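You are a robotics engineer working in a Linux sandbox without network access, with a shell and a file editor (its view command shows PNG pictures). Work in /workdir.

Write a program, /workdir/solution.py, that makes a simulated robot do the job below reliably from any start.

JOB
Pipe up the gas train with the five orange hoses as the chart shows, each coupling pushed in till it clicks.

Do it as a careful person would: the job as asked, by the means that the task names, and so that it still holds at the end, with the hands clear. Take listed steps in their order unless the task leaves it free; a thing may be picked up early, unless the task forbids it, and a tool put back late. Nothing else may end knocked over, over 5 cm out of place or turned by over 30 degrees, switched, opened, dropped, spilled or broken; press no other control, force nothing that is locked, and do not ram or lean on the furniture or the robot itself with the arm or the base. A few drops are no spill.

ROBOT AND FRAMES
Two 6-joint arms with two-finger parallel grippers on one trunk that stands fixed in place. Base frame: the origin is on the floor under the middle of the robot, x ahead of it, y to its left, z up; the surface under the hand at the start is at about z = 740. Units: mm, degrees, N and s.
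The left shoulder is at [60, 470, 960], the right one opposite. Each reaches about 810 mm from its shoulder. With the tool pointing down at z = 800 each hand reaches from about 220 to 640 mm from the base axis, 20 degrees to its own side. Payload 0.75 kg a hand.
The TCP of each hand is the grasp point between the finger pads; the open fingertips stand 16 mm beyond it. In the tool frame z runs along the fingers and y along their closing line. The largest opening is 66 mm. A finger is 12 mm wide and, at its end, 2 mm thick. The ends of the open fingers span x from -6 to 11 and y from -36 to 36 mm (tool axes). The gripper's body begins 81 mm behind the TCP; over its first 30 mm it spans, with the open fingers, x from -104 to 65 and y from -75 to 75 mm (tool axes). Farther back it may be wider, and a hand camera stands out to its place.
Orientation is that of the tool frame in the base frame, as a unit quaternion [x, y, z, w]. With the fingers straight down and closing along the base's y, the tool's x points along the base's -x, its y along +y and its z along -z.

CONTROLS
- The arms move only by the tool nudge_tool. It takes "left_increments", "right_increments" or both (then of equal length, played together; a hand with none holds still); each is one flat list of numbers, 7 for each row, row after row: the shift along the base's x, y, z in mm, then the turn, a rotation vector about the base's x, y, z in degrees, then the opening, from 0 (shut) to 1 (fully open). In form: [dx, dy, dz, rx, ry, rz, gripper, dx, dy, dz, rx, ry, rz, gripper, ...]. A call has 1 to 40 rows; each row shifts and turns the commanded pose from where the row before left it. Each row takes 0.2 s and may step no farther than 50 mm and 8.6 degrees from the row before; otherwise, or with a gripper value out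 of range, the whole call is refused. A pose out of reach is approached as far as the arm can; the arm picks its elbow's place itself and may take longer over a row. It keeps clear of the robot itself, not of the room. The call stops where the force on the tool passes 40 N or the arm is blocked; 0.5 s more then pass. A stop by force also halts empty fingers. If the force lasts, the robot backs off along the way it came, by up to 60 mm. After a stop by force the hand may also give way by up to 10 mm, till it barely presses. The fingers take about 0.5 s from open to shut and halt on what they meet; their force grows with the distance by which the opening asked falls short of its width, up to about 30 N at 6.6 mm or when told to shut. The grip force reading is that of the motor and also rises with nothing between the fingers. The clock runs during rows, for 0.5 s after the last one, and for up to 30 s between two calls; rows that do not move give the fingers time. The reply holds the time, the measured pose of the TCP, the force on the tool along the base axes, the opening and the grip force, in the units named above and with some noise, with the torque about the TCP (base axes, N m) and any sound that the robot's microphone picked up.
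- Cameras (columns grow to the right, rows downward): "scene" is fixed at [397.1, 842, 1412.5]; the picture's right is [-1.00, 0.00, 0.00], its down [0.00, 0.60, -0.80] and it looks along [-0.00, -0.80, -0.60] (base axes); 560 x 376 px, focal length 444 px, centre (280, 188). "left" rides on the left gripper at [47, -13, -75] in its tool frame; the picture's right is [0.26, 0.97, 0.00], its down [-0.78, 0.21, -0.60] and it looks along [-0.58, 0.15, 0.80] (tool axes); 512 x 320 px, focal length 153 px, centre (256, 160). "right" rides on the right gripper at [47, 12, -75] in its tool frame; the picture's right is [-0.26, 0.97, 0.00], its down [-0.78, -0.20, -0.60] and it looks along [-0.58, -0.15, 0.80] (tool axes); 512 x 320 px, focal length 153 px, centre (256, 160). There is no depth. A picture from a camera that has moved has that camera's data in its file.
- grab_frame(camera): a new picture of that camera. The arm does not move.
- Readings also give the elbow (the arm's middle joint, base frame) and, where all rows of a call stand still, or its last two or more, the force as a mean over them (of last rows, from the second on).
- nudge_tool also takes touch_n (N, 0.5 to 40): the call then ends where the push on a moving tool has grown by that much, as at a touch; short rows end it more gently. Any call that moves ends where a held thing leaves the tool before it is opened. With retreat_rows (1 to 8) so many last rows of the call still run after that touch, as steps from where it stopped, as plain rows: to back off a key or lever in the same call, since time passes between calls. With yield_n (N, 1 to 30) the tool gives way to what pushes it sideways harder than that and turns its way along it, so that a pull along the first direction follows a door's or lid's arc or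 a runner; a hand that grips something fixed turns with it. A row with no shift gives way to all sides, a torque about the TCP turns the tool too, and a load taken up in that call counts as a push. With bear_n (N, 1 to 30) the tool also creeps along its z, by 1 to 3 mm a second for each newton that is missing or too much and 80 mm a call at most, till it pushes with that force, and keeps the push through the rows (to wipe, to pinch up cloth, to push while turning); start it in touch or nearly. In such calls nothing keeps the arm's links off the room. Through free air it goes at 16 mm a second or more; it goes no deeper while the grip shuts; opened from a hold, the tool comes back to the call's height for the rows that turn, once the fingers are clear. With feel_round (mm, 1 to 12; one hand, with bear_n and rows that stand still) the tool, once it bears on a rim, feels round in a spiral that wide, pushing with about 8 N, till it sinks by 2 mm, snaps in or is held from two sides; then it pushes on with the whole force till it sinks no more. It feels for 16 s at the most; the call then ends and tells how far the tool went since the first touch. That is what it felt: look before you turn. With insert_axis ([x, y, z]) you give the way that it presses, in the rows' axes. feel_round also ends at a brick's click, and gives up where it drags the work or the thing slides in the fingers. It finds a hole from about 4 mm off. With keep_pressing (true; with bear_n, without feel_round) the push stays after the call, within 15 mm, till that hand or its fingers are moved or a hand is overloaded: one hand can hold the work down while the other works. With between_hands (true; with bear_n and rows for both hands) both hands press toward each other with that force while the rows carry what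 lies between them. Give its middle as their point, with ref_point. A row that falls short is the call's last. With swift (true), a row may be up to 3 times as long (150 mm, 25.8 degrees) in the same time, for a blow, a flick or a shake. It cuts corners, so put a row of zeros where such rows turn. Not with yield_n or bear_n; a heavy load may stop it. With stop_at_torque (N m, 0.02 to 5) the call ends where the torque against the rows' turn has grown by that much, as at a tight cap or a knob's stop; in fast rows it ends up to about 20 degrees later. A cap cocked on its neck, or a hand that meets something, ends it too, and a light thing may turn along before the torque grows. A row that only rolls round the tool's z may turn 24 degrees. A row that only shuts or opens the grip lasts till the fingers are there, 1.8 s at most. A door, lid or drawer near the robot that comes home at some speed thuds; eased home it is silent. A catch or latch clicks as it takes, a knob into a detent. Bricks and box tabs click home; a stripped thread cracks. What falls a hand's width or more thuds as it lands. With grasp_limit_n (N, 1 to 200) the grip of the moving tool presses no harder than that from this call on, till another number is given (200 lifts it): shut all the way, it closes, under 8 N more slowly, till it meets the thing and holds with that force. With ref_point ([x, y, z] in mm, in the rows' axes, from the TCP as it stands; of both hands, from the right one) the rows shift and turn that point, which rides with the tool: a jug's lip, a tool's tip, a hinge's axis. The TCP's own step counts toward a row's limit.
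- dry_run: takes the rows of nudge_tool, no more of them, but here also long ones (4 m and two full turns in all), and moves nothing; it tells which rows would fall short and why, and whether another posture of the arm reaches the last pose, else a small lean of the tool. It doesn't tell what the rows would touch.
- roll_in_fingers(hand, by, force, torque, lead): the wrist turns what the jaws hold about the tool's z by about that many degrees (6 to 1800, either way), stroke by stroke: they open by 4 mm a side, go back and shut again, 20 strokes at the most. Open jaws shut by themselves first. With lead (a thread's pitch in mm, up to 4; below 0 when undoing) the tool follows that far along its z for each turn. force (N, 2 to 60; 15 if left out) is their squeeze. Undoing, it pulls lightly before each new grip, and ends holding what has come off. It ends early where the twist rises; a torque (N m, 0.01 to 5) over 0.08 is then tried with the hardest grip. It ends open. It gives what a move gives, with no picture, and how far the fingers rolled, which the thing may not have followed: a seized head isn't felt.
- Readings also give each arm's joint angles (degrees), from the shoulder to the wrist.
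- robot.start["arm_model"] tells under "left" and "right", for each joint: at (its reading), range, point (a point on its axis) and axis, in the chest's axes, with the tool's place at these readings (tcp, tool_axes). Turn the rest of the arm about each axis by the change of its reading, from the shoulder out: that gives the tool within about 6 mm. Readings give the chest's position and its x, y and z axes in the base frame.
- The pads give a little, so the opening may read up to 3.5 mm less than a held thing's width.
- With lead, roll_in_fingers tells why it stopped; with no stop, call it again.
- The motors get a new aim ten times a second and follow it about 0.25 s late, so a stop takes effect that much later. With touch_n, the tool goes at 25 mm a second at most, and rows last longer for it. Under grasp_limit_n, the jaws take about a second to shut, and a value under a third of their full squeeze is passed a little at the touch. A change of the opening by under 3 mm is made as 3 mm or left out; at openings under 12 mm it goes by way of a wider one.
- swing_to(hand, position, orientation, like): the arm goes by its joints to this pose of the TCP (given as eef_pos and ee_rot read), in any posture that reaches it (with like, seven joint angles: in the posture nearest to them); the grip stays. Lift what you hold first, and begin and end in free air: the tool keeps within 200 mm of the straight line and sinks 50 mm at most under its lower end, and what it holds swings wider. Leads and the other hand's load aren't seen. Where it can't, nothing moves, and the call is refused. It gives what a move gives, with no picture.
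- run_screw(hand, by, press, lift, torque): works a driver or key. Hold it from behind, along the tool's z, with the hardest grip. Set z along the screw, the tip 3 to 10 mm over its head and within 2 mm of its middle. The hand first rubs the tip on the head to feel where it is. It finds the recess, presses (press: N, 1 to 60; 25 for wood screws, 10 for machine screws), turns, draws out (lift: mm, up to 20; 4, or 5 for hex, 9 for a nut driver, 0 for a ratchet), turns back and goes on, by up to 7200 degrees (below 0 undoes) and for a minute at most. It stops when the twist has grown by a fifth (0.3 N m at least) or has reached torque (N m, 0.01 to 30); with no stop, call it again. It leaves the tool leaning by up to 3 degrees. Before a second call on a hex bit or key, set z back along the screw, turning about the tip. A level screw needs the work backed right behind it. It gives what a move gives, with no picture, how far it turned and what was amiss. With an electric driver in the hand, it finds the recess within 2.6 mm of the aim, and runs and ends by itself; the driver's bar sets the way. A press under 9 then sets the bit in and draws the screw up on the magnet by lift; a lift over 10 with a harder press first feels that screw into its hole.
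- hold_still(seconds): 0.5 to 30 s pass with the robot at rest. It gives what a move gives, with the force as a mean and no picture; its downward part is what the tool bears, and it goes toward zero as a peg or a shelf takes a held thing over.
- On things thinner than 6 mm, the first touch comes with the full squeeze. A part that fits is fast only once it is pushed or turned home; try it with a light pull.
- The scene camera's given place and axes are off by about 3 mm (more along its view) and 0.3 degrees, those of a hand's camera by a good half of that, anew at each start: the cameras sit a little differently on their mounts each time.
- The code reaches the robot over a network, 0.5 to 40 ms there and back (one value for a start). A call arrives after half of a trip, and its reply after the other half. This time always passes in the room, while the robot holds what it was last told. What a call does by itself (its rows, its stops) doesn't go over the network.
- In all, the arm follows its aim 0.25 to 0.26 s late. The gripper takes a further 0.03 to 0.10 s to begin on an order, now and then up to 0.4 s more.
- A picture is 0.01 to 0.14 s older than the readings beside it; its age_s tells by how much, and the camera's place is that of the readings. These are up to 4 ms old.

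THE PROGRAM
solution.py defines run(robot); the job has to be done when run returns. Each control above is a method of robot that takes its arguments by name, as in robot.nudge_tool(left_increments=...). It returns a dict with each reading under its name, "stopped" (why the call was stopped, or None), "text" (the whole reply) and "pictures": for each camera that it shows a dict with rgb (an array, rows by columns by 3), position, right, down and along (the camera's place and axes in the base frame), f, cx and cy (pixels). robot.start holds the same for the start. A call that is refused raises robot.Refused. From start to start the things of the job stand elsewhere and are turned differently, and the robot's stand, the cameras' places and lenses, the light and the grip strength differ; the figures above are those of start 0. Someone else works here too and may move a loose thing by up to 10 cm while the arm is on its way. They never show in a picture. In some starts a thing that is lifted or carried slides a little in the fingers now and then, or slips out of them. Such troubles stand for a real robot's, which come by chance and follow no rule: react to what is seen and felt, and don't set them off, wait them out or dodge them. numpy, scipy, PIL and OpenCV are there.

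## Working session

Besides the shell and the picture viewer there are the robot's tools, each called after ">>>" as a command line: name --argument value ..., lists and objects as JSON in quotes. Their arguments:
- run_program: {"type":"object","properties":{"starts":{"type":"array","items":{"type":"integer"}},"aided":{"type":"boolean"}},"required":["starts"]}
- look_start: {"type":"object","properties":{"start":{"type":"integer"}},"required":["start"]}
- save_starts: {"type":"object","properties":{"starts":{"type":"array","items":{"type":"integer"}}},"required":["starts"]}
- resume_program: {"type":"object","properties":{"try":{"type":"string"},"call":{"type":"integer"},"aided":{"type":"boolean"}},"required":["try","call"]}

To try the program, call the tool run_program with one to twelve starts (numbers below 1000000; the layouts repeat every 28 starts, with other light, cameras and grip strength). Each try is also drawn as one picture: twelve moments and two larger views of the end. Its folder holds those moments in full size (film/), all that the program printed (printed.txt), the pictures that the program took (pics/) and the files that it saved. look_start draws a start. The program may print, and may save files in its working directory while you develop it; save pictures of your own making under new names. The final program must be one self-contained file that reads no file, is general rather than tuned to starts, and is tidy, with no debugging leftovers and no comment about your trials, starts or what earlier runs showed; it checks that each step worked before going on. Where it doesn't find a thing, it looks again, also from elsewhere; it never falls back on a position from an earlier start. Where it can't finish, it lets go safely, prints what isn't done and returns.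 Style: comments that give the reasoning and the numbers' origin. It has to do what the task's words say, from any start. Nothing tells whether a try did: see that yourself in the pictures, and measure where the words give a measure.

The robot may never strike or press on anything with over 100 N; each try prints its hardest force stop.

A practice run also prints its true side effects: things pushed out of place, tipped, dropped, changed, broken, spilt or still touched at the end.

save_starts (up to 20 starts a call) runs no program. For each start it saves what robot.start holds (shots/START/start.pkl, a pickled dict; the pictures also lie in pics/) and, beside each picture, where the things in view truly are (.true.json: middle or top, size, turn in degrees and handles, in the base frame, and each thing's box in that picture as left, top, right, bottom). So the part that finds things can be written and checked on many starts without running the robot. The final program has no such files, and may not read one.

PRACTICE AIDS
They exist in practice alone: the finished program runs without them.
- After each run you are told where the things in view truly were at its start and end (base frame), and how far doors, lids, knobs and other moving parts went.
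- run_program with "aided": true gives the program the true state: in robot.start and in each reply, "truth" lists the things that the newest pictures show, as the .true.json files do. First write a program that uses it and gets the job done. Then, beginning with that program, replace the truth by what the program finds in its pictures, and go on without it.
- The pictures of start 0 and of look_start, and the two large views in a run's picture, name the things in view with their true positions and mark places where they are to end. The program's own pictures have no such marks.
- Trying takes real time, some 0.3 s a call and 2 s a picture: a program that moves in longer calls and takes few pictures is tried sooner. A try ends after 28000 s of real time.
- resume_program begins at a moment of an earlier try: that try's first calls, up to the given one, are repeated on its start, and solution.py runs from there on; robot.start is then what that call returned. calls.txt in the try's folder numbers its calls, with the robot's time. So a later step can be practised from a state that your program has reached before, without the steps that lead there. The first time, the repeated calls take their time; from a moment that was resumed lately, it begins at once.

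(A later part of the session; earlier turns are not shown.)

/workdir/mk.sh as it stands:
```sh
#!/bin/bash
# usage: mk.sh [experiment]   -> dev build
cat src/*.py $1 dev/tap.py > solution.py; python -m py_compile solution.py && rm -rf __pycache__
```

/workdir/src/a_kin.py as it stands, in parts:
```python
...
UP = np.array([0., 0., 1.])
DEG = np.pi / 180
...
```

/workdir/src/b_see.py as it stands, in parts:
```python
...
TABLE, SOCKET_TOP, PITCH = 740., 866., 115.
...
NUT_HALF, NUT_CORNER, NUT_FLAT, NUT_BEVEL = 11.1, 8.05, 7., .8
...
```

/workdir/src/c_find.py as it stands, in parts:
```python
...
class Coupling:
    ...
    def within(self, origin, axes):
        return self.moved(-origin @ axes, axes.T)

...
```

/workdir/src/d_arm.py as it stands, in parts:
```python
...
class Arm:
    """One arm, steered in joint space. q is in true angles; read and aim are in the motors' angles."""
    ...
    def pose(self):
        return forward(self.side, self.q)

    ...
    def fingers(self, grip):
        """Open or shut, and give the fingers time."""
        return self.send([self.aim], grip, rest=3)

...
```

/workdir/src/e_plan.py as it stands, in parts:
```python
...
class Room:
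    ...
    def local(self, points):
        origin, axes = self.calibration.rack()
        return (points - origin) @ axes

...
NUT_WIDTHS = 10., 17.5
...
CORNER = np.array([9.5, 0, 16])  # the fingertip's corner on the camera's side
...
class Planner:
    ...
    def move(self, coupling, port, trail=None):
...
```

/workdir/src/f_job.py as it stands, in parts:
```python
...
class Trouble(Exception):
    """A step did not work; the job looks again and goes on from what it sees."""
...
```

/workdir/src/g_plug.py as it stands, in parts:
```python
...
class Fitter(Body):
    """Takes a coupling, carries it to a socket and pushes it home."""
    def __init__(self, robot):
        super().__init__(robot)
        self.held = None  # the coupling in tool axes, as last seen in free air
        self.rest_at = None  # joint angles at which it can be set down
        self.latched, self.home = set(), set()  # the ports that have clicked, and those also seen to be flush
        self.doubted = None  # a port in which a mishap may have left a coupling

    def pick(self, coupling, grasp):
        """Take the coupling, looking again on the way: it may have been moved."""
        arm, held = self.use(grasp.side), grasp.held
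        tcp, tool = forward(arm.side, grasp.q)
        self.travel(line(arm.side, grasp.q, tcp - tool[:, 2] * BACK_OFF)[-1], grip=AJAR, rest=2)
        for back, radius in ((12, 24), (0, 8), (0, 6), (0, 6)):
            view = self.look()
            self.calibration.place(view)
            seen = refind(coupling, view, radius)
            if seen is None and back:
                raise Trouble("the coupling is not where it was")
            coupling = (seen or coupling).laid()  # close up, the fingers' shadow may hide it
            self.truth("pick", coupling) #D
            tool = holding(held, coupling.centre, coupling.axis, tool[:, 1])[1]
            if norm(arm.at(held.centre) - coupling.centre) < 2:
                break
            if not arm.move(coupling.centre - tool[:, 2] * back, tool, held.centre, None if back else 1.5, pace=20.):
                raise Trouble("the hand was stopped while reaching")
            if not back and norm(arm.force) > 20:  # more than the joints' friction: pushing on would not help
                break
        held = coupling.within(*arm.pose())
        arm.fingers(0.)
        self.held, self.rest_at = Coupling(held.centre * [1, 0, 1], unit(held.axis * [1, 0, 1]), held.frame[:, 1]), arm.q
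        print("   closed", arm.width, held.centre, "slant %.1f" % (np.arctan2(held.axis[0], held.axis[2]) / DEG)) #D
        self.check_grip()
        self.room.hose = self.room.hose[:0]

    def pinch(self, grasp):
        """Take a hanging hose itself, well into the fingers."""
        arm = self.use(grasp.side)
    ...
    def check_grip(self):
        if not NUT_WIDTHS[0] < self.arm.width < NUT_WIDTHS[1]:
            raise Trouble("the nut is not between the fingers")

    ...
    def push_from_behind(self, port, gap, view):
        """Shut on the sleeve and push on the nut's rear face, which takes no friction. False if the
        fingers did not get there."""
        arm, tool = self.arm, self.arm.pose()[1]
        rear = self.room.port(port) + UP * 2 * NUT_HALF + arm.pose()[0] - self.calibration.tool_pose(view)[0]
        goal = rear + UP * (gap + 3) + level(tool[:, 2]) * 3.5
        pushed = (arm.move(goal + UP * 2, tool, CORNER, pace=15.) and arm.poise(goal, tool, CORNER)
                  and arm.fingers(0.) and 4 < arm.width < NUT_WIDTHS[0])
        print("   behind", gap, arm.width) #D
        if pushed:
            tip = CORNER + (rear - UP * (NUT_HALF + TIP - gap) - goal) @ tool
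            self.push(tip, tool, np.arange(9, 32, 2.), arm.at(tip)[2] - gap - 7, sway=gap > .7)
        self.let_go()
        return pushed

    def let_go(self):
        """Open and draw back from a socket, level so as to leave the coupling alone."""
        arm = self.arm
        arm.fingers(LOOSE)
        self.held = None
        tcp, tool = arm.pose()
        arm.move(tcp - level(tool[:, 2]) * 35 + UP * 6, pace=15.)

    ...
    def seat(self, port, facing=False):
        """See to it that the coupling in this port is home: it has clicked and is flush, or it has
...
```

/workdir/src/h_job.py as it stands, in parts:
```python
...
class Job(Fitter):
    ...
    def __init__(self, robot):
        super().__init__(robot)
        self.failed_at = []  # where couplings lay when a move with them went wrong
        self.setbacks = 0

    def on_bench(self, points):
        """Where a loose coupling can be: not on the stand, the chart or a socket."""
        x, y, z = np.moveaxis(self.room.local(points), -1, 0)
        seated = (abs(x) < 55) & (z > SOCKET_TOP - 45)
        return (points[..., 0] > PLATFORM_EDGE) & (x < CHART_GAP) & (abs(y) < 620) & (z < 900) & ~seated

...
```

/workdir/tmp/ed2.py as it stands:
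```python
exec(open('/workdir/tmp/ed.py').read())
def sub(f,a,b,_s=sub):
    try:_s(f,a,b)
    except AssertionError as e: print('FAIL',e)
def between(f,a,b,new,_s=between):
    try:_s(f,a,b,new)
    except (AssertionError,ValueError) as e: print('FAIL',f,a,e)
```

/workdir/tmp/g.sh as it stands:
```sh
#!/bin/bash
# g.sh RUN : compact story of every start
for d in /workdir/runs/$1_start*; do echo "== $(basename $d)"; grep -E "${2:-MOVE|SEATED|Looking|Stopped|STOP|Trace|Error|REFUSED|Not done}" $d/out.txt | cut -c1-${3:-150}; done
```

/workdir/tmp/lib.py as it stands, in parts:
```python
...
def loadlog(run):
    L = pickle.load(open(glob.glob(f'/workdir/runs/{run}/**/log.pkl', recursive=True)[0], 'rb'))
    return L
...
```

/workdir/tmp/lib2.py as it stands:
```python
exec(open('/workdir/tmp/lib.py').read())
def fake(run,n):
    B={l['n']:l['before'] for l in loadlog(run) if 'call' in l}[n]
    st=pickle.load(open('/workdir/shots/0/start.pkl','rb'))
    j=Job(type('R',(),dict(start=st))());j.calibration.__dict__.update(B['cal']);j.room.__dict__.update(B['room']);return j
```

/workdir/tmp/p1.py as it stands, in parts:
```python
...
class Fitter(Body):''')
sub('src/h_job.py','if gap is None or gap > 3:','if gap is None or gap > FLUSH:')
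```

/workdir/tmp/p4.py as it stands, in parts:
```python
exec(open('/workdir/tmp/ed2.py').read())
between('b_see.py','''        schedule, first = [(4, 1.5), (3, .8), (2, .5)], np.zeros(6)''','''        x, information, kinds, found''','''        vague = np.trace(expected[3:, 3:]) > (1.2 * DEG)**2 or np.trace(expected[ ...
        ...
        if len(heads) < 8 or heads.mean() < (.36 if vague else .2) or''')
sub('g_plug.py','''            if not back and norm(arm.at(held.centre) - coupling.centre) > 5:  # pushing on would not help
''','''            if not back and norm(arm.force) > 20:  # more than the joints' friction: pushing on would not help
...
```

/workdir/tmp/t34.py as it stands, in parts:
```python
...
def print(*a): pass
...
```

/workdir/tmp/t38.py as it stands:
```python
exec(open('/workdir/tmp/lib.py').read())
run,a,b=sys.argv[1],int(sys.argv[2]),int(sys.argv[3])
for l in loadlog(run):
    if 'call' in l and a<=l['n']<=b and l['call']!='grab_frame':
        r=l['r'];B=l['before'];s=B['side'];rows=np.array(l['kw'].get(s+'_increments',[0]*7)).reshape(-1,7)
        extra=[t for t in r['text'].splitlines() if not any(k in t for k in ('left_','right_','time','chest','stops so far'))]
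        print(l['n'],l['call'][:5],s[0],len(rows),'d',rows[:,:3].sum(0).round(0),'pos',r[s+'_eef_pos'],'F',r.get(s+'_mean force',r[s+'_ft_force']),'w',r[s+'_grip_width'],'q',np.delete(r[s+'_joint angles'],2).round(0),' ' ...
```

```bash
cd /workdir && mkdir -p bak_027 && cp src/*.py bak_027/ && tmp/g.sh 027 'Looking|Letting|Stopped|Trace|Error|REFUSED|MOVE None|SEATED.*False|SEATED.* [1-9]$|INSPECT.*None|left in|STOP|astride|Not done|sight False' 170; grep -h INSPECT runs/027_*/out.txt | awk '{print $NF}' | sort -g | sed -n '1p;2p;60p;119p;120p;$p'; cat dev/e10.py
```

```text
== 027_start28
[150] STOP left stopped in row 5 (left hand): the held thing left the tool; the commanded pose is now the measured one ['stopped in row 5 (left hand): the held thing left
[193] SEATED TRAP IN True 0.4 1
== 027_start29
== 027_start32
[524] MOVE None  left cost 6.0 [483.7 123.3 762.5] [-0.1  0.3 -0.9] None [ -55.7   49.1   89.5   79.7   50.7 -104.8]
== 027_start33
[38] Looking again: the nut is not between the fingers
== 027_start44
[397] SEATED FLASK IN True 0.2 2
== 027_start46
== 027_start47
[288] Looking again: the stem could not be lined up
[297] left in TRAP IN None
== 027_start48
== 027_start51
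[540] MOVE None  left cost 6.0 [496.6  77.8 762.1] [-0.   0.3 -0.9] None [-55.5  50.9  85.   84.6  42.7 -98.8]
== 027_start52
== 027_start53
== 027_start82
[28] astride [431.  -26.1 758.2] 60.36997903909662 2 [('DRYER OUT', 'FLASK IN'), ('FLASK OUT', 'BUBBLER IN')]
[163] astride [429.9 -26.3 758.9] 71.44828687312535 1 [('DRYER OUT', 'FLASK IN')]
[267] astride [423.1 -36.  758.5] 69.39006104150504 0 []
[267] MOVE None  right cost 3.9 [423.1 -36.  758.5] [-0.6 -0.3 -0.7] None [49.8 46.1 78.   0.2 37.  17.2]
-1.0996177706889334
-1.0677036384615413
-0.2631111410589888
0.8591250859680777
0.8873565498144238
0.8873565498144238

def presses(arm, forces, point, **options):
    J = jacobian(arm.side, arm.q, arm.at(point))[:3]; aims = []
    for force in forces:
        torque = J.T @ force / 1000
        aims.append(arm.read + torque / STIFFNESS + arm.lead(arm.read, 0 * torque))
    return arm.send(aims, lag=300, **options)

def run(robot):
    t = robot.start['time']
    run_, n, port = [c for c in [('015_start0', 281, 'WASHER OUT'), ('015_start1', 312, 'DRYER OUT')]
                     if abs([l for l in _pk.load(open('/workdir/runs/%s/log.pkl' % c[0], 'rb')) if l.get('n') == c[1]][0]['r']['time'] - t) < 5][0]
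    job = resumed(robot, run_, n); arm = job.arm; top = job.room.port(port)
    def peek(tag):
        view = job.look(); T = min([t for t in robot.truth if t['name'] == 'hose coupling'], key=lambda t: norm(t['centre'] - top))
        return (tag, T['centre'], T['tilt'], T['foot_top_z'], arm.width)
    print(peek('start')); point = job.held.centre; p0 = arm.at(point); arm.heard = ''
    F = about(2, azimuth_of(arm.pose()[1][:, 2])); print('az', azimuth_of(arm.pose()[1][:, 2]) / DEG)
    for down, stir in ((4, 9), (4, 12), (4, 15), (4, 18), (4, 21), (4, 24), (8, 15), (8, 20), (8, 5), (12, 10), (12, 0), (15, 10), (15, 0)):
        presses(arm, [F @ [stir, 0, -down]], point, rest=2)
        print('   down', down, 'stir', stir, (arm.at(point) - p0) @ F, arm.force @ F, arm.heard, peek(''))
        if arm.heard or arm.stopped or norm(arm.force) > 34: break
    presses(arm, [np.zeros(3)], point); job.let_go(); print(peek('end'))
```

```bash
cd /workdir && awk -F'[][]' '$2>=138 && $2<=193' runs/027_start28/out.txt | cut -c1-170; python tmp/t38.py 027_start28 146 153 | cut -c1-150; echo; awk -F'[][]' '$2>=28 && $2<=50' runs/027_start33/out.txt | cut -c1-200; echo; awk -F'[][]' '$2>=255 && $2<=297' runs/027_start47/out.txt | cut -c1-170
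```

```text
[138]       true held [489.0, 140.0, 921.0] seen-true [-0.1 -9.  -0.9] tilt true 1 seen 2
[138]    held False 0.65 [0.65, 0.52, 0.3, 0.44, 0.54, 0.27, 0.34] [ 1.  -1.8 18.2] slant 61.8 side -3.2
[140]       true held [555.0, 139.0, 901.0] seen-true [ 0.5 -9.3 -0.1] tilt true 2 seen 1
[140]    held False 0.62 [0.62, 0.33, 0.32, 0.56, 0.53, 0.28, 0.28] [ 0.6 -1.6 18.8] slant 61.3 side -2.8
[140]    sight True [  0.6  81.  123.3   1.4] miss [ 1.4 -0.1 11.1] tilt [0.6 0.2] fk-seen [-0.2  0.1  0.1]
[144]       true held [555.0, 139.0, 891.0] seen-true [-0.3 -9.8  0.3] tilt true 2 seen 0
[144]    held True 0.54 [0.54, 0.5, 0.32, 0.47, 0.54, 0.26, 0.27] [ 0.7 -1.5 18.8] slant 61.3 side -3.0
[144]    sight True [  0.6  87.  126.4   1.8] miss [ 0.3 -0.4  1.5] tilt [0.1 0. ] fk-seen [-0.2  0.3  0.1]
[146]    spot 3 [0. 0.] poised [0.  0.1 1.7] landed [-1.6  0.5 -3.7] [ 0.3 -0.5  5.5]
[147]    spot 5 [0. 0.] poised [0.  0.1 1.7] landed [-2.2  0.3 -4.8] [ 0.6 -4.2 11.1]
[148]    push 8 0 [-0.3  0.4 -1.2] [ 0.6  3.5 16.1] 
[149]    push 11 0 [-0.1  0.5 -1.2] [ 2.   0.6 20.5] 
[150] STOP left stopped in row 5 (left hand): the held thing left the tool; the commanded pose is now the measured one ['stopped in row 5 (left hand): the held thing left
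[151]    push 13 0 [-19.2  14.2 -51.7] [0.1 5.4 0.2] 
[155]    standing 0.47 gap 4.8
[158]    behind 4.791230534279343 7.8
[159]    push 9 0 [-0.1 -0.7 -0.2] [ 1.5 -0.5 17.4] 
[160]    push 11 0 [-0.3 -0.9 -0.3] [ 1.6 -3.2 21.6] 
[161]    push 13 0 [-1.2 -1.2 -0.6] [ 1.7 -5.2 24.5] 
[162]    push 15 0 [-2.7 -1.1 -2.1] [ 1.  -5.3 27.5] 
[163]    push 17 0 [-2.8 -1.2 -3.1] [ 1.7 -1.1 30. ] 
[164]    push 19 0 [-2.8 -1.1 -3.4] [ 1.6  5.9 33.1] 
[165]    push 17 2 [-2.9 -1.1 -3.5] [ 0.8  3.7 31.6] 
[166]    push 17 4 [-2.7 -1.  -3.6] [-0.1  5.5 30.8] 
[167]    push 17 6 [-2.6 -0.9 -3.6] [-1.   4.9 32.4] 
[168]    push 17 8 [-2.6 -0.8 -3.6] [-1.9  5.5 33. ] 
[169]    push 17 10 [-2.6 -0.8 -3.7] [-3.3 11.2 32.6] 
[170]    push 17 12 [-2.5 -0.8 -3.7] [-4.4 11.8 32.7] 
[171]    push 17 14 [-2.4 -0.8 -3.8] [-5.6 16.7 33.2] 
[172]    push 17 -2 [-2.6 -0.9 -3.9] [ 2.1  0.9 31.8] 
[173]    push 17 -4 [-2.6 -1.  -3.9] [ 2.7 -4.9 32.9] 
[174]    push 17 -6 [-3.  -0.4 -5.2] [ 3.7 -4.8 29. ] 
[178]    standing 0.48 gap 2.3
[178]       true seat [555.0, 139.0, 879.0] seen-true [-0.7 -9.6 -1.9] tilt true 1 seen 0
[182]    standing 0.43 gap 2.5
[187]    behind 2.491774404866316 7.6
[188]    push 9 0 [-1.   0.8 -1.8] [ 2.2 -0.6 15.3] heard: snap
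[192]    standing 0.52 gap 0.4
[192]       true seat [554.0, 140.0, 877.0] seen-true [  0.3 -10.6   0.1] tilt true 2 seen 0
[193] SEATED TRAP IN True 0.4 1
146 nudge l 6 d [ -3.   1. -14.] pos [542.1, 130.3, 898.6] F [0.49, -0.25, 5.45] w 14.3 q [ 52.  51.  61. -65.  76. 102.] left joints allow a turn abo
147 nudge l 5 d [ -4.   0. -10.] pos [541.7, 129.9, 897.5] F [2.9, -3.03, 11.14] w 14.3 q [ 53.  51.  62. -65.  76. 102.] left joints allow a turn abo
148 nudge l 6 d [ -4.   1. -12.] pos [541.2, 130.1, 896.3] F [-1.27, 3.32, 16.08] w 14.3 q [ 53.  51.  62. -65.  76. 102.] left joints allow a turn ab
149 nudge l 5 d [ -3.   1. -11.] pos [541.3, 130.2, 896.3] F [1.34, 1.55, 20.46] w 14.3 q [ 53.  51.  62. -65.  76. 102.] left joints allow a turn abo
150 nudge l 5 d [ -3.   1. -10.] pos [521.7, 131.1, 845.3] F [0.89, -0.88, 9.93] w 0.0 q [ 53.  54.  63. -60.  75. 102.] left joints allow a turn abou
151 swing l 1 d [0 0 0] pos [522.1, 131.1, 847.1] F [-2.7, 4.7, 0.2] w 0.0 q [ 53.  54.  63. -60.  76. 102.] 
152 nudge l 2 d [ -3.   1. -10.] pos [522.3, 131.0, 846.9] F [-0.6, 1.9, 1.3] w 0.0 q [ 53.  54.  63. -60.  75. 102.] left joints allow a turn about t
153 nudge l 4 d [0. 0. 0.] pos [522.1, 131.0, 846.6] F [0.3, -0.29, 0.96] w 24.0 q [ 53.  54.  63. -60.  75. 102.] left joints allow a turn about the 

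[28] found [(0.96, [([498.0, -73.0, 749.0], 0.91, 0.0), ([396.0, 275.0, 747.0], 0.89, 0.0)]), (0.95, [([402.0, -283.0, 747.0], 0.91, 0.0), ([336.0, 73.0, 749.0], 0.9, 0.0)]), (0.85, [([265.0, 228.0, 7
[28] MOVE BUBBLER IN  right cost 2.6 [336.4  73.2 748.5] [-0.1  1.  -0.1] -138 [ 57.6  53.4  65.8  21.9  44.4 126.1]
[31]    refind 0.76 [1.28, 1.23] [ 1.  -1.7 -2. ] [-0.2  1.  -0. ] [-0.1  1.  -0.1]
[31]       true pick [333.0, 74.0, 747.0] seen-true [ 4.4 -2.5  0. ] tilt true 90 seen 90
[33]    refind 0.77 [1.28, 1.21] [ 0.   0.  -1.1] [-0.2  1.   0. ] [-0.2  1.  -0. ]
[33]       true pick [333.0, 74.0, 747.0] seen-true [ 4.4 -2.5  0. ] tilt true 90 seen 90
[37]    refind 0.77 [1.28, 1.22] [ 0.   0.1 -1.3] [-0.2  1.  -0. ] [-0.2  1.   0. ]
[37]       true pick [333.0, 74.0, 747.0] seen-true [ 4.4 -2.4  0. ] tilt true 90 seen 90
[38]    closed 0.0 [ 3.5 -0.7 16.4] slant 59.8
[38] Looking again: the nut is not between the fingers
[49] found [(0.97, [([396.0, 275.0, 746.0], 0.91, 0.0), ([499.0, -73.0, 748.0], 0.85, 0.0)]), (0.95, [([402.0, -284.0, 747.0], 0.91, 2.7), ([349.0, 76.0, 748.0], 0.87, 3.9)]), (0.72, [([265.0, 228.0, 
[49] MOVE WASHER OUT  left cost 4.0 [396.5 274.5 745.7] [-0.3  1.  -0. ] -138 [-35.7  36.3  99.7  11.4  56.5  31.5]

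[256]    refind 0.65 [0.87, 0.4] [-0.3 -0.1  0.2] [-0.1 -1.  -0. ] [-0.1 -1.  -0. ]
[256]       true pick [438.0, -141.0, 747.0] seen-true [-1.1 -2.3  0. ] tilt true 90 seen 90
[258]    refind 0.49 [0.84, 0.75] [0.2 0.2 0. ] [-0.1 -1.  -0. ] [-0.1 -1.  -0. ]
[258]       true pick [438.0, -141.0, 747.0] seen-true [-0.9 -2.1  0. ] tilt true 90 seen 90
[259]    closed 11.4 [ 3.7 -0.9 11.2] slant 81.8
[261]       true held [425.0, -141.0, 829.0] seen-true [ -1.   -1.  -12.3] tilt true 94 seen 73
[261]    held False 0.44 [0.43, 0.19, 0.4, 0.45, 0.33, 0.18, 0.34] [ 1.7  0.1 12. ] slant 99.1 side 1.9
[261]    seat az 30 [ 48.   52.9  86.5  20.2 -60.5 -15.1] from [ 44.4  40.6  73.5  -5.3  72.4 -36.9]
[266]       true held [480.0, -18.0, 917.0] seen-true [9.6 1.5 5.1] tilt true 12 seen 4
[266]    held False 0.39 [0.35, 0.18, 0.31, 0.33, 0.34, 0.15, 0.35] [ 1.1 -1.1  8.6] slant 97.0 side -1.3
[268]       true held [547.0, -14.0, 898.0] seen-true [ 8.7 -1.6  9.9] tilt true 10 seen 3
[268]    held False 0.47 [0.42, 0.22, 0.43, 0.33, 0.41, 0.24, 0.38] [-4.4 -1.7  7. ] slant 98.1 side 1.7
[268]    sight True [ 0.7 39.  44.1  0.2] miss [-0.8  0.  18.1] tilt [-0.8  3. ] fk-seen [-1.1 -0.5 -0.9]
[272]       true held [547.0, -12.0, 890.0] seen-true [ 3.2 -2.7  2.6] tilt true 12 seen 6
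[272]    held False 0.51 [0.39, 0.44, 0.42, 0.39, 0.38, 0.37, 0.34] [ 1.9 -0.6  0.5] slant 93.2 side 1.4
[272]    sight True [ 0.5 68.  49.5  1.7] miss [-2.4  2.4  3. ] tilt [5.8 0.3] fk-seen [-1.1 -0.7 -1.1]
[274]       true held [553.0, -11.0, 886.0] seen-true [ 3.5 -2.7  3.8] tilt true 6 seen 12
[274]    held False 0.52 [0.44, 0.23, 0.45, 0.46, 0.46, 0.29, 0.3] [ 1.3 -0.7  1.2] slant 81.0 side -1.0
[274]    sight True [ 0.7 73.  71.1  0.6] miss [ 6.  -1.1  0.5] tilt [11.9 -2.5] fk-seen [-1.3 -0.6 -0.6]
[278]       true held [548.0, -12.0, 889.0] seen-true [ 3.5 -2.2  2.2] tilt true 13 seen 3
[278]    held False 0.66 [0.56, 0.51, 0.39, 0.53, 0.56, 0.26, 0.37] [ 3.9 -0.3 -0.9] slant 79.2 side 1.9
[278]    sight True [ 0.6 71.  72.8  0.5] miss [-2.7  3.2  1.4] tilt [1.9 2.8] fk-seen [-0.8 -0.4 -0.8]
[282]       true held [553.0, -13.0, 889.0] seen-true [ 0.9 -3.   1.2] tilt true 12 seen 19
[282]    held False 0.82 [0.76, 0.27, 0.48, 0.62, 0.76, 0.3, 0.25] [ 4.7  0.1 -3.1] slant 60.9 side -1.3
[282]    sight True [  0.6 100.   87.5   1.3] miss [ 5.1 -2.   1.6] tilt [17.9 -3. ] fk-seen [-1.1 -0.5 -0.5]
[286]       true held [554.0, -12.0, 892.0] seen-true [ 0.4 -4.   0.5] tilt true 4 seen 7
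[286]    held False 0.82 [0.8, 0.38, 0.31, 0.78, 0.54, 0.16, 0.35] [ 6.5  0.3 -4.5] slant 67.9 side 0.5
[286]    sight True [  0.7 102.  147.2   1. ] miss [-4.6 -0.2  2.8] tilt [-6.2  1.8] fk-seen [-1.2 -0.5 -0.4]
[288] Looking again: the stem could not be lined up
[297] left in TRAP IN None
```

```bash
cd /workdir && cat > tmp/t44.py <<'EOF'
exec(open("/workdir/tmp/lib2.py").read())
import re
rows=[]
for f in sorted(glob.glob('/workdir/runs/02[4-7]_start*/out.txt')):
    L=open(f).read().splitlines()
    for i,l in enumerate(L):
        m=re.match(r'\[(\d+)\]\s+closed (\S+) \[(.*)\] slant (\S+)',l)
        if not m: continue
        tp=[x for x in L[:i] if 'true pick' in x][-1]
        if not re.search(r'seen 90$',tp): continue
        rf=[np.array(re.findall(r'\[([^\]]*)\]',x)[2].split(),float)[2] for x in L[max(0,i-6):i] if 'refind' in x][-1]
        c=np.array(m[3].split(),float);sl=float(m[4])*DEG;n=np.array([-np.cos(sl),0,np.sin(sl)])
        h=next((x for x in L[i+1:i+4] if re.search(r'held (True|False)',x)),None)
        d=np.nan;s2=np.nan;sc=0
        if h:
            hc=np.array(re.findall(r'\[([^\]]*)\]',h)[2].split(),float);d=(hc-c)@n;s2=float(h.split('slant')[1].split()[0]);sc=float(h.split()[3])
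        low=max(CORNER@n,np.array([-6,0,16])@n)-c@n  # how far the lowest fingertip corner is below the nut's axis
        rows.append((float(m[2]),low,d,rf,sl/DEG,s2,sc,int(m[1]),f.split('/')[-2]))
A=np.array([r[:8] for r in rows]);print(len(A))
print('width, reach below axis, depth err, refind dz');print(np.nanpercentile(A[:,:4],[0,2,10,50,90,98,100],axis=0).round(1))
g=np.isfinite(A[:,2]);print('corr',np.corrcoef(A[g,2],A[g,3])[0,1])
for lo,hi in ((0,12),(12,13),(13,14),(14,15),(15,20)):
    k=(A[:,0]>=lo)&(A[:,0]<hi);print(lo,k.sum(),np.nanmean(A[k,1:5],0).round(1),'swing',np.nanmean(abs(A[k,5]-A[k,4])).round(1))
for r in sorted(rows)[:14]: print(np.round(r[:8],1),r[8])
EOF
python tmp/t44.py
```

```text
245
width, reach below axis, depth err, refind dz
[[  0.  -19.7  -7.9  -1.4]
 [ 11.3   1.4  -3.2  -1.2]
 [ 14.2   4.5  -1.7  -0.7]
 [ 14.5   5.5  -0.3   0.2]
 [ 14.6   6.3   1.2   1. ]
 [ 14.7   6.7   2.1   1.6]
 [ 14.7   8.3   3.1   2.2]]
corr -0.7226073967122421
0 6 [-0.5 -1.2  0.  71.9] swing 9.9
12 10 [ 3.4 -3.2  0.7 68.2] swing 1.8
13 2 [ 4.9  0.6  0.4 65.9] swing 0.8
14 227 [ 5.5 -0.2  0.1 67.2] swing 1.1
15 0 [nan nan nan nan] swing nan
[  0.  -19.7   nan  -0.   74.7   nan   0.  332. ] 025_start8
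[  0.   -0.    nan   0.8  82.7   nan   0.  457. ] 026_start36
[ 0.   4.4  nan -1.3 59.8  nan  0.  38. ] 027_start33
[  9.2  -2.2   nan  -0.4  60.2   nan   0.  493. ] 025_start8
[ 10.5   8.3  -3.4   0.9  72.   69.6   0.4 301. ] 024_start19
[ 11.4   6.1   1.1   0.   81.8  99.1   0.4 259. ] 027_start47
[ 12.6   1.4  -5.5   1.7  82.1  80.4   0.6 319. ] 026_start39
[ 12.6   1.4  -1.9  -0.4  59.9  62.1   0.8 470. ] 025_start17
[ 12.6   5.9  -7.9  -0.3  60.2  64.6   0.8 332. ] 026_start43
[ 12.7   2.3  -3.2   1.1  72.5  72.5   0.8 497. ] 027_start28
[ 12.7   4.4  -2.4   0.5  59.9  61.3   0.6 530. ] 025_start27
[ 12.8   3.   -2.5   0.2  71.8  71.3   0.8 482. ] 026_start36
[ 12.8   4.1  -1.1   0.1  59.7  60.9   0.9 531. ] 027_start47
[ 12.8   6.2  -1.    2.2  71.9  66.    0.6 383. ] 025_start54/workdir/tmp/t44.py:23: RuntimeWarning: Mean of empty slice
  k=(A[:,0]>=lo)&(A[:,0]<hi);print(lo,k.sum(),np.nanmean(A[k,1:5],0).round(1),'swing',np.nanmean(abs(A[k,5]-A[k,4])).round(1))
```

```bash
cd /workdir && cat > tmp/t45.py <<'EOF'
exec(open("/workdir/tmp/lib2.py").read())
import re
for d in sorted(glob.glob('/workdir/runs/02[5-7]_start*')):
    ns=[int(m[1]) for m in re.finditer(r'\[(\d+)\]\s+closed',open(d+'/out.txt').read())]
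    L={l['n']:l for l in loadlog(d.split('/')[-1]) if 'call' in l}
    W=[(L[n]['r'][s+'_grip_width'],L[n]['r'][s+'_finger_force']) for n in ns for s in [L[n]['before']['side']]]
    print(d.split('/')[-1],'sq %.0f'%np.median([w[1] for w in W]),*sorted(w[0] for w in W))
EOF
python tmp/t45.py | sort -k3 -n
```

```text
025_start4 sq 29 12.6 12.6 12.9 12.9 14.3 14.7 14.7 14.7 14.7 14.7
026_start42 sq 29 12.6 12.7 12.7 13.0 14.4 14.6 14.6 14.6 14.6 14.6
025_start22 sq 31 12.5 12.5 12.8 14.4 14.4 14.4 14.4 14.4 14.7 14.7
026_start31 sq 31 12.5 12.5 12.9 14.1 14.4 14.4 14.4 14.4 14.4 14.4
025_start17 sq 32 12.6 12.8 12.8 12.8 13.6 14.5 14.5 14.5 14.6 14.6
027_start48 sq 32 12.7 12.7 14.3 14.3 14.3 14.6 14.6 14.6 14.6 14.6
025_start1 sq 33 12.6 12.6 13.3 13.7 14.4 14.4 14.4 14.4 14.4 14.4
025_start10 sq 33 10.1 12.5 12.5 12.9 13.7 14.4 14.4 14.4 14.4 14.4 14.4
025_start13 sq 33 12.6 12.6 12.9 12.9 14.3 14.3 14.3 14.3 14.7 14.7
025_start21 sq 33 12.7 13.8 13.8 13.8 14.4 14.5 14.5 14.5 14.5 14.6
025_start26 sq 33 12.6 12.6 12.6 12.6 12.6 12.9 14.6 14.6 14.6 14.6 14.6
025_start27 sq 33 12.7 12.7 12.7 13.5 14.0 14.3 14.6 14.6 14.6 14.6
025_start5 sq 33 12.4 12.6 12.6 12.6 14.4 14.4 14.4 14.4 14.4 14.6
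025_start54 sq 33 12.8 12.8 12.8 12.8 12.8 12.8 13.6 14.5 14.5 14.5 14.5
025_start8 sq 33 0.0 9.2 12.6 12.8 13.7 14.2 14.5 14.5 14.5 14.5 14.5 14.5
026_start30 sq 33 12.6 12.6 12.6 12.6 12.8 14.1 14.5 14.5 14.5 14.6
026_start34 sq 33 12.5 12.5 13.8 14.5 14.5 14.5 14.5 14.5 14.5 14.5
026_start35 sq 33 12.6 12.9 13.3 13.6 13.9 14.6 14.6 14.6 14.6 14.6
026_start36 sq 33 0.0 12.5 12.5 12.5 12.8 14.0 14.5 14.5 14.5 14.5 14.5
026_start37 sq 33 12.5 12.5 12.5 13.7 14.4 14.4 14.4 14.4 14.4 14.4
026_start39 sq 33 12.6 12.6 12.6 12.6 12.6 12.9 14.0 14.3 14.3 14.3 14.3
026_start40 sq 33 12.5 12.5 12.5 12.5 12.5 14.5 14.5 14.5 14.5 14.5
026_start41 sq 33 12.6 12.6 12.6 13.9 14.6 14.6 14.6 14.6 14.6 14.6
026_start43 sq 33 12.6 12.6 12.6 12.6 12.6 14.0 14.0 14.4 14.4 14.4
026_start55 sq 33 12.7 12.7 12.7 13.0 13.0 14.6 14.6 14.6 14.6 14.6
027_start28 sq 33 12.7 12.7 12.7 12.7 12.7 13.0 14.3 14.6 14.6 14.6
027_start29 sq 33 12.6 12.6 12.9 13.5 14.1 14.1 14.4 14.4 14.4 14.4
027_start32 sq 33 12.8 12.8 12.8 12.8 13.2 14.3 14.5 14.5 14.5 14.5 14.5
027_start33 sq 33 0.0 12.6 12.6 12.6 12.8 14.5 14.5 14.5 14.5 14.5 14.7
027_start44 sq 33 12.9 13.5 13.5 13.8 14.1 14.4 14.4 14.4 14.4 14.7
027_start46 sq 33 12.7 12.7 12.7 13.5 13.8 14.3 14.6 14.6 14.6 14.6
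027_start47 sq 33 11.4 12.5 12.8 12.8 12.8 13.9 14.5 14.5 14.5 14.5 14.5
027_start51 sq 33 12.6 12.6 12.6 12.6 12.6 12.8 14.5 14.5 14.5 14.5 14.5
027_start52 sq 33 12.5 12.8 13.8 14.2 14.2 14.5 14.5 14.5 14.5 14.5
027_start53 sq 33 12.8 12.8 13.7 14.6 14.6 14.6 14.6 14.6 14.6 14.6
027_start82 sq 33 12.6 12.6 12.9 14.0 14.0 14.6 14.6 14.6 14.6 14.6 14.6
```

```bash
cd /workdir && cat > tmp/p5.py <<'EOF'
exec(open('/workdir/tmp/ed2.py').read())
f='g_plug.py'
sub(f,'''        held = coupling.within(*arm.pose())
        arm.fingers(0.)
''','''        if coupling.centre[2] < TABLE + NUT_FLAT + .1:  # let the table set the depth: it may be 3 mm lower than thought
            arm.move(arm.pose()[0] - UP * 3, pace=20., learn=0)
        held = coupling.within(*arm.pose())
        arm.fingers(0.)
''')
sub(f,'''        self.check_grip()
        self.room.hose = self.room.hose[:0]
''','''        self.check_grip()
        if arm.width < 12 and self.setbacks < 3:  # a full grip reads 12.4 mm at least
            raise Trouble("the fingers have only the nut's edge")
        self.room.hose = self.room.hose[:0]
''')
sub(f,'''        self.doubted = None  # a port in which a mishap may have left a coupling
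''','''        self.doubted = None  # a port in which a mishap may have left a coupling
        self.setbacks = 0  # since the last coupling went home
''')
sub('h_job.py','''        self.setbacks = 0

    def on_bench''','''
    def on_bench''')
sub(f,'''        self.let_go()
        self.seat(move.port, facing=True)''','''        facing = self.arm.width > NUT_WIDTHS[0]  # else the fingers have slid off, and the hand is elsewhere
        self.let_go()
        self.seat(move.port, facing)''')
EOF
python tmp/p5.py; sed -n '/^class Job/,/def on_bench/p' src/h_job.py
cat > dev/e20.py <<'EOF'

# fault injection: the held coupling is dropped at chosen moments
_send = Arm.send; _plug = Fitter.plug; _F = dict(count=0, left=None, rng=None, drops=0)
def _plugged(self, move, anchor=None):
    if _F['rng'] is None: _F['rng'] = np.random.default_rng(int(abs(self.robot.start['left_eef_pos'][0] * 977 + self.robot.start['right_eef_pos'][1] * 131)))
    _F['count'] += 1; _F['left'] = None
    if _F['drops'] < 4 and _F['rng'].random() < .42: _F['left'] = int(_F['rng'].choice([0, 1, 1, 1, 2, 2, 3, 3, 4, 5]))
    _F['second'] = anchor is not None
    return _plug(self, move, anchor)
def _dropping(self, aims, grip=None, **options):
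    job = _job[0]
    if _F['left'] is not None and job.held is not None and self.width < 18 and self.grip == 0:
        if _F['left'] == 0:
            _F['left'] = None; _F['drops'] += 1
            k = int(_F['rng'].integers(0, len(aims))) + 1
            _send(self, aims[:k], **options); print('DROP', 'second' if _F['second'] else 'first', job.room.local(self.pose()[0]))
            _send(self, [self.aim], .42, rest=5); _send(self, [self.aim], 0., rest=3)
            if k < len(aims): _send(self, aims[k:], **options)
            self.stopped = 'the held thing left the tool'
            return False
        _F['left'] -= 1
    return _send(self, aims, grip, **options)
Arm.send = _dropping; Fitter.plug = _plugged
EOF
./mk.sh dev/e20.py
```

```text
class Job(Fitter):
    """Decides what comes next. A hose is finished before another is begun, so that there is never
    a doubt which loose coupling belongs to it."""

    def __init__(self, robot):
        super().__init__(robot)
        self.failed_at = []  # where couplings lay when a move with them went wrong

    def on_bench(self, points):
```

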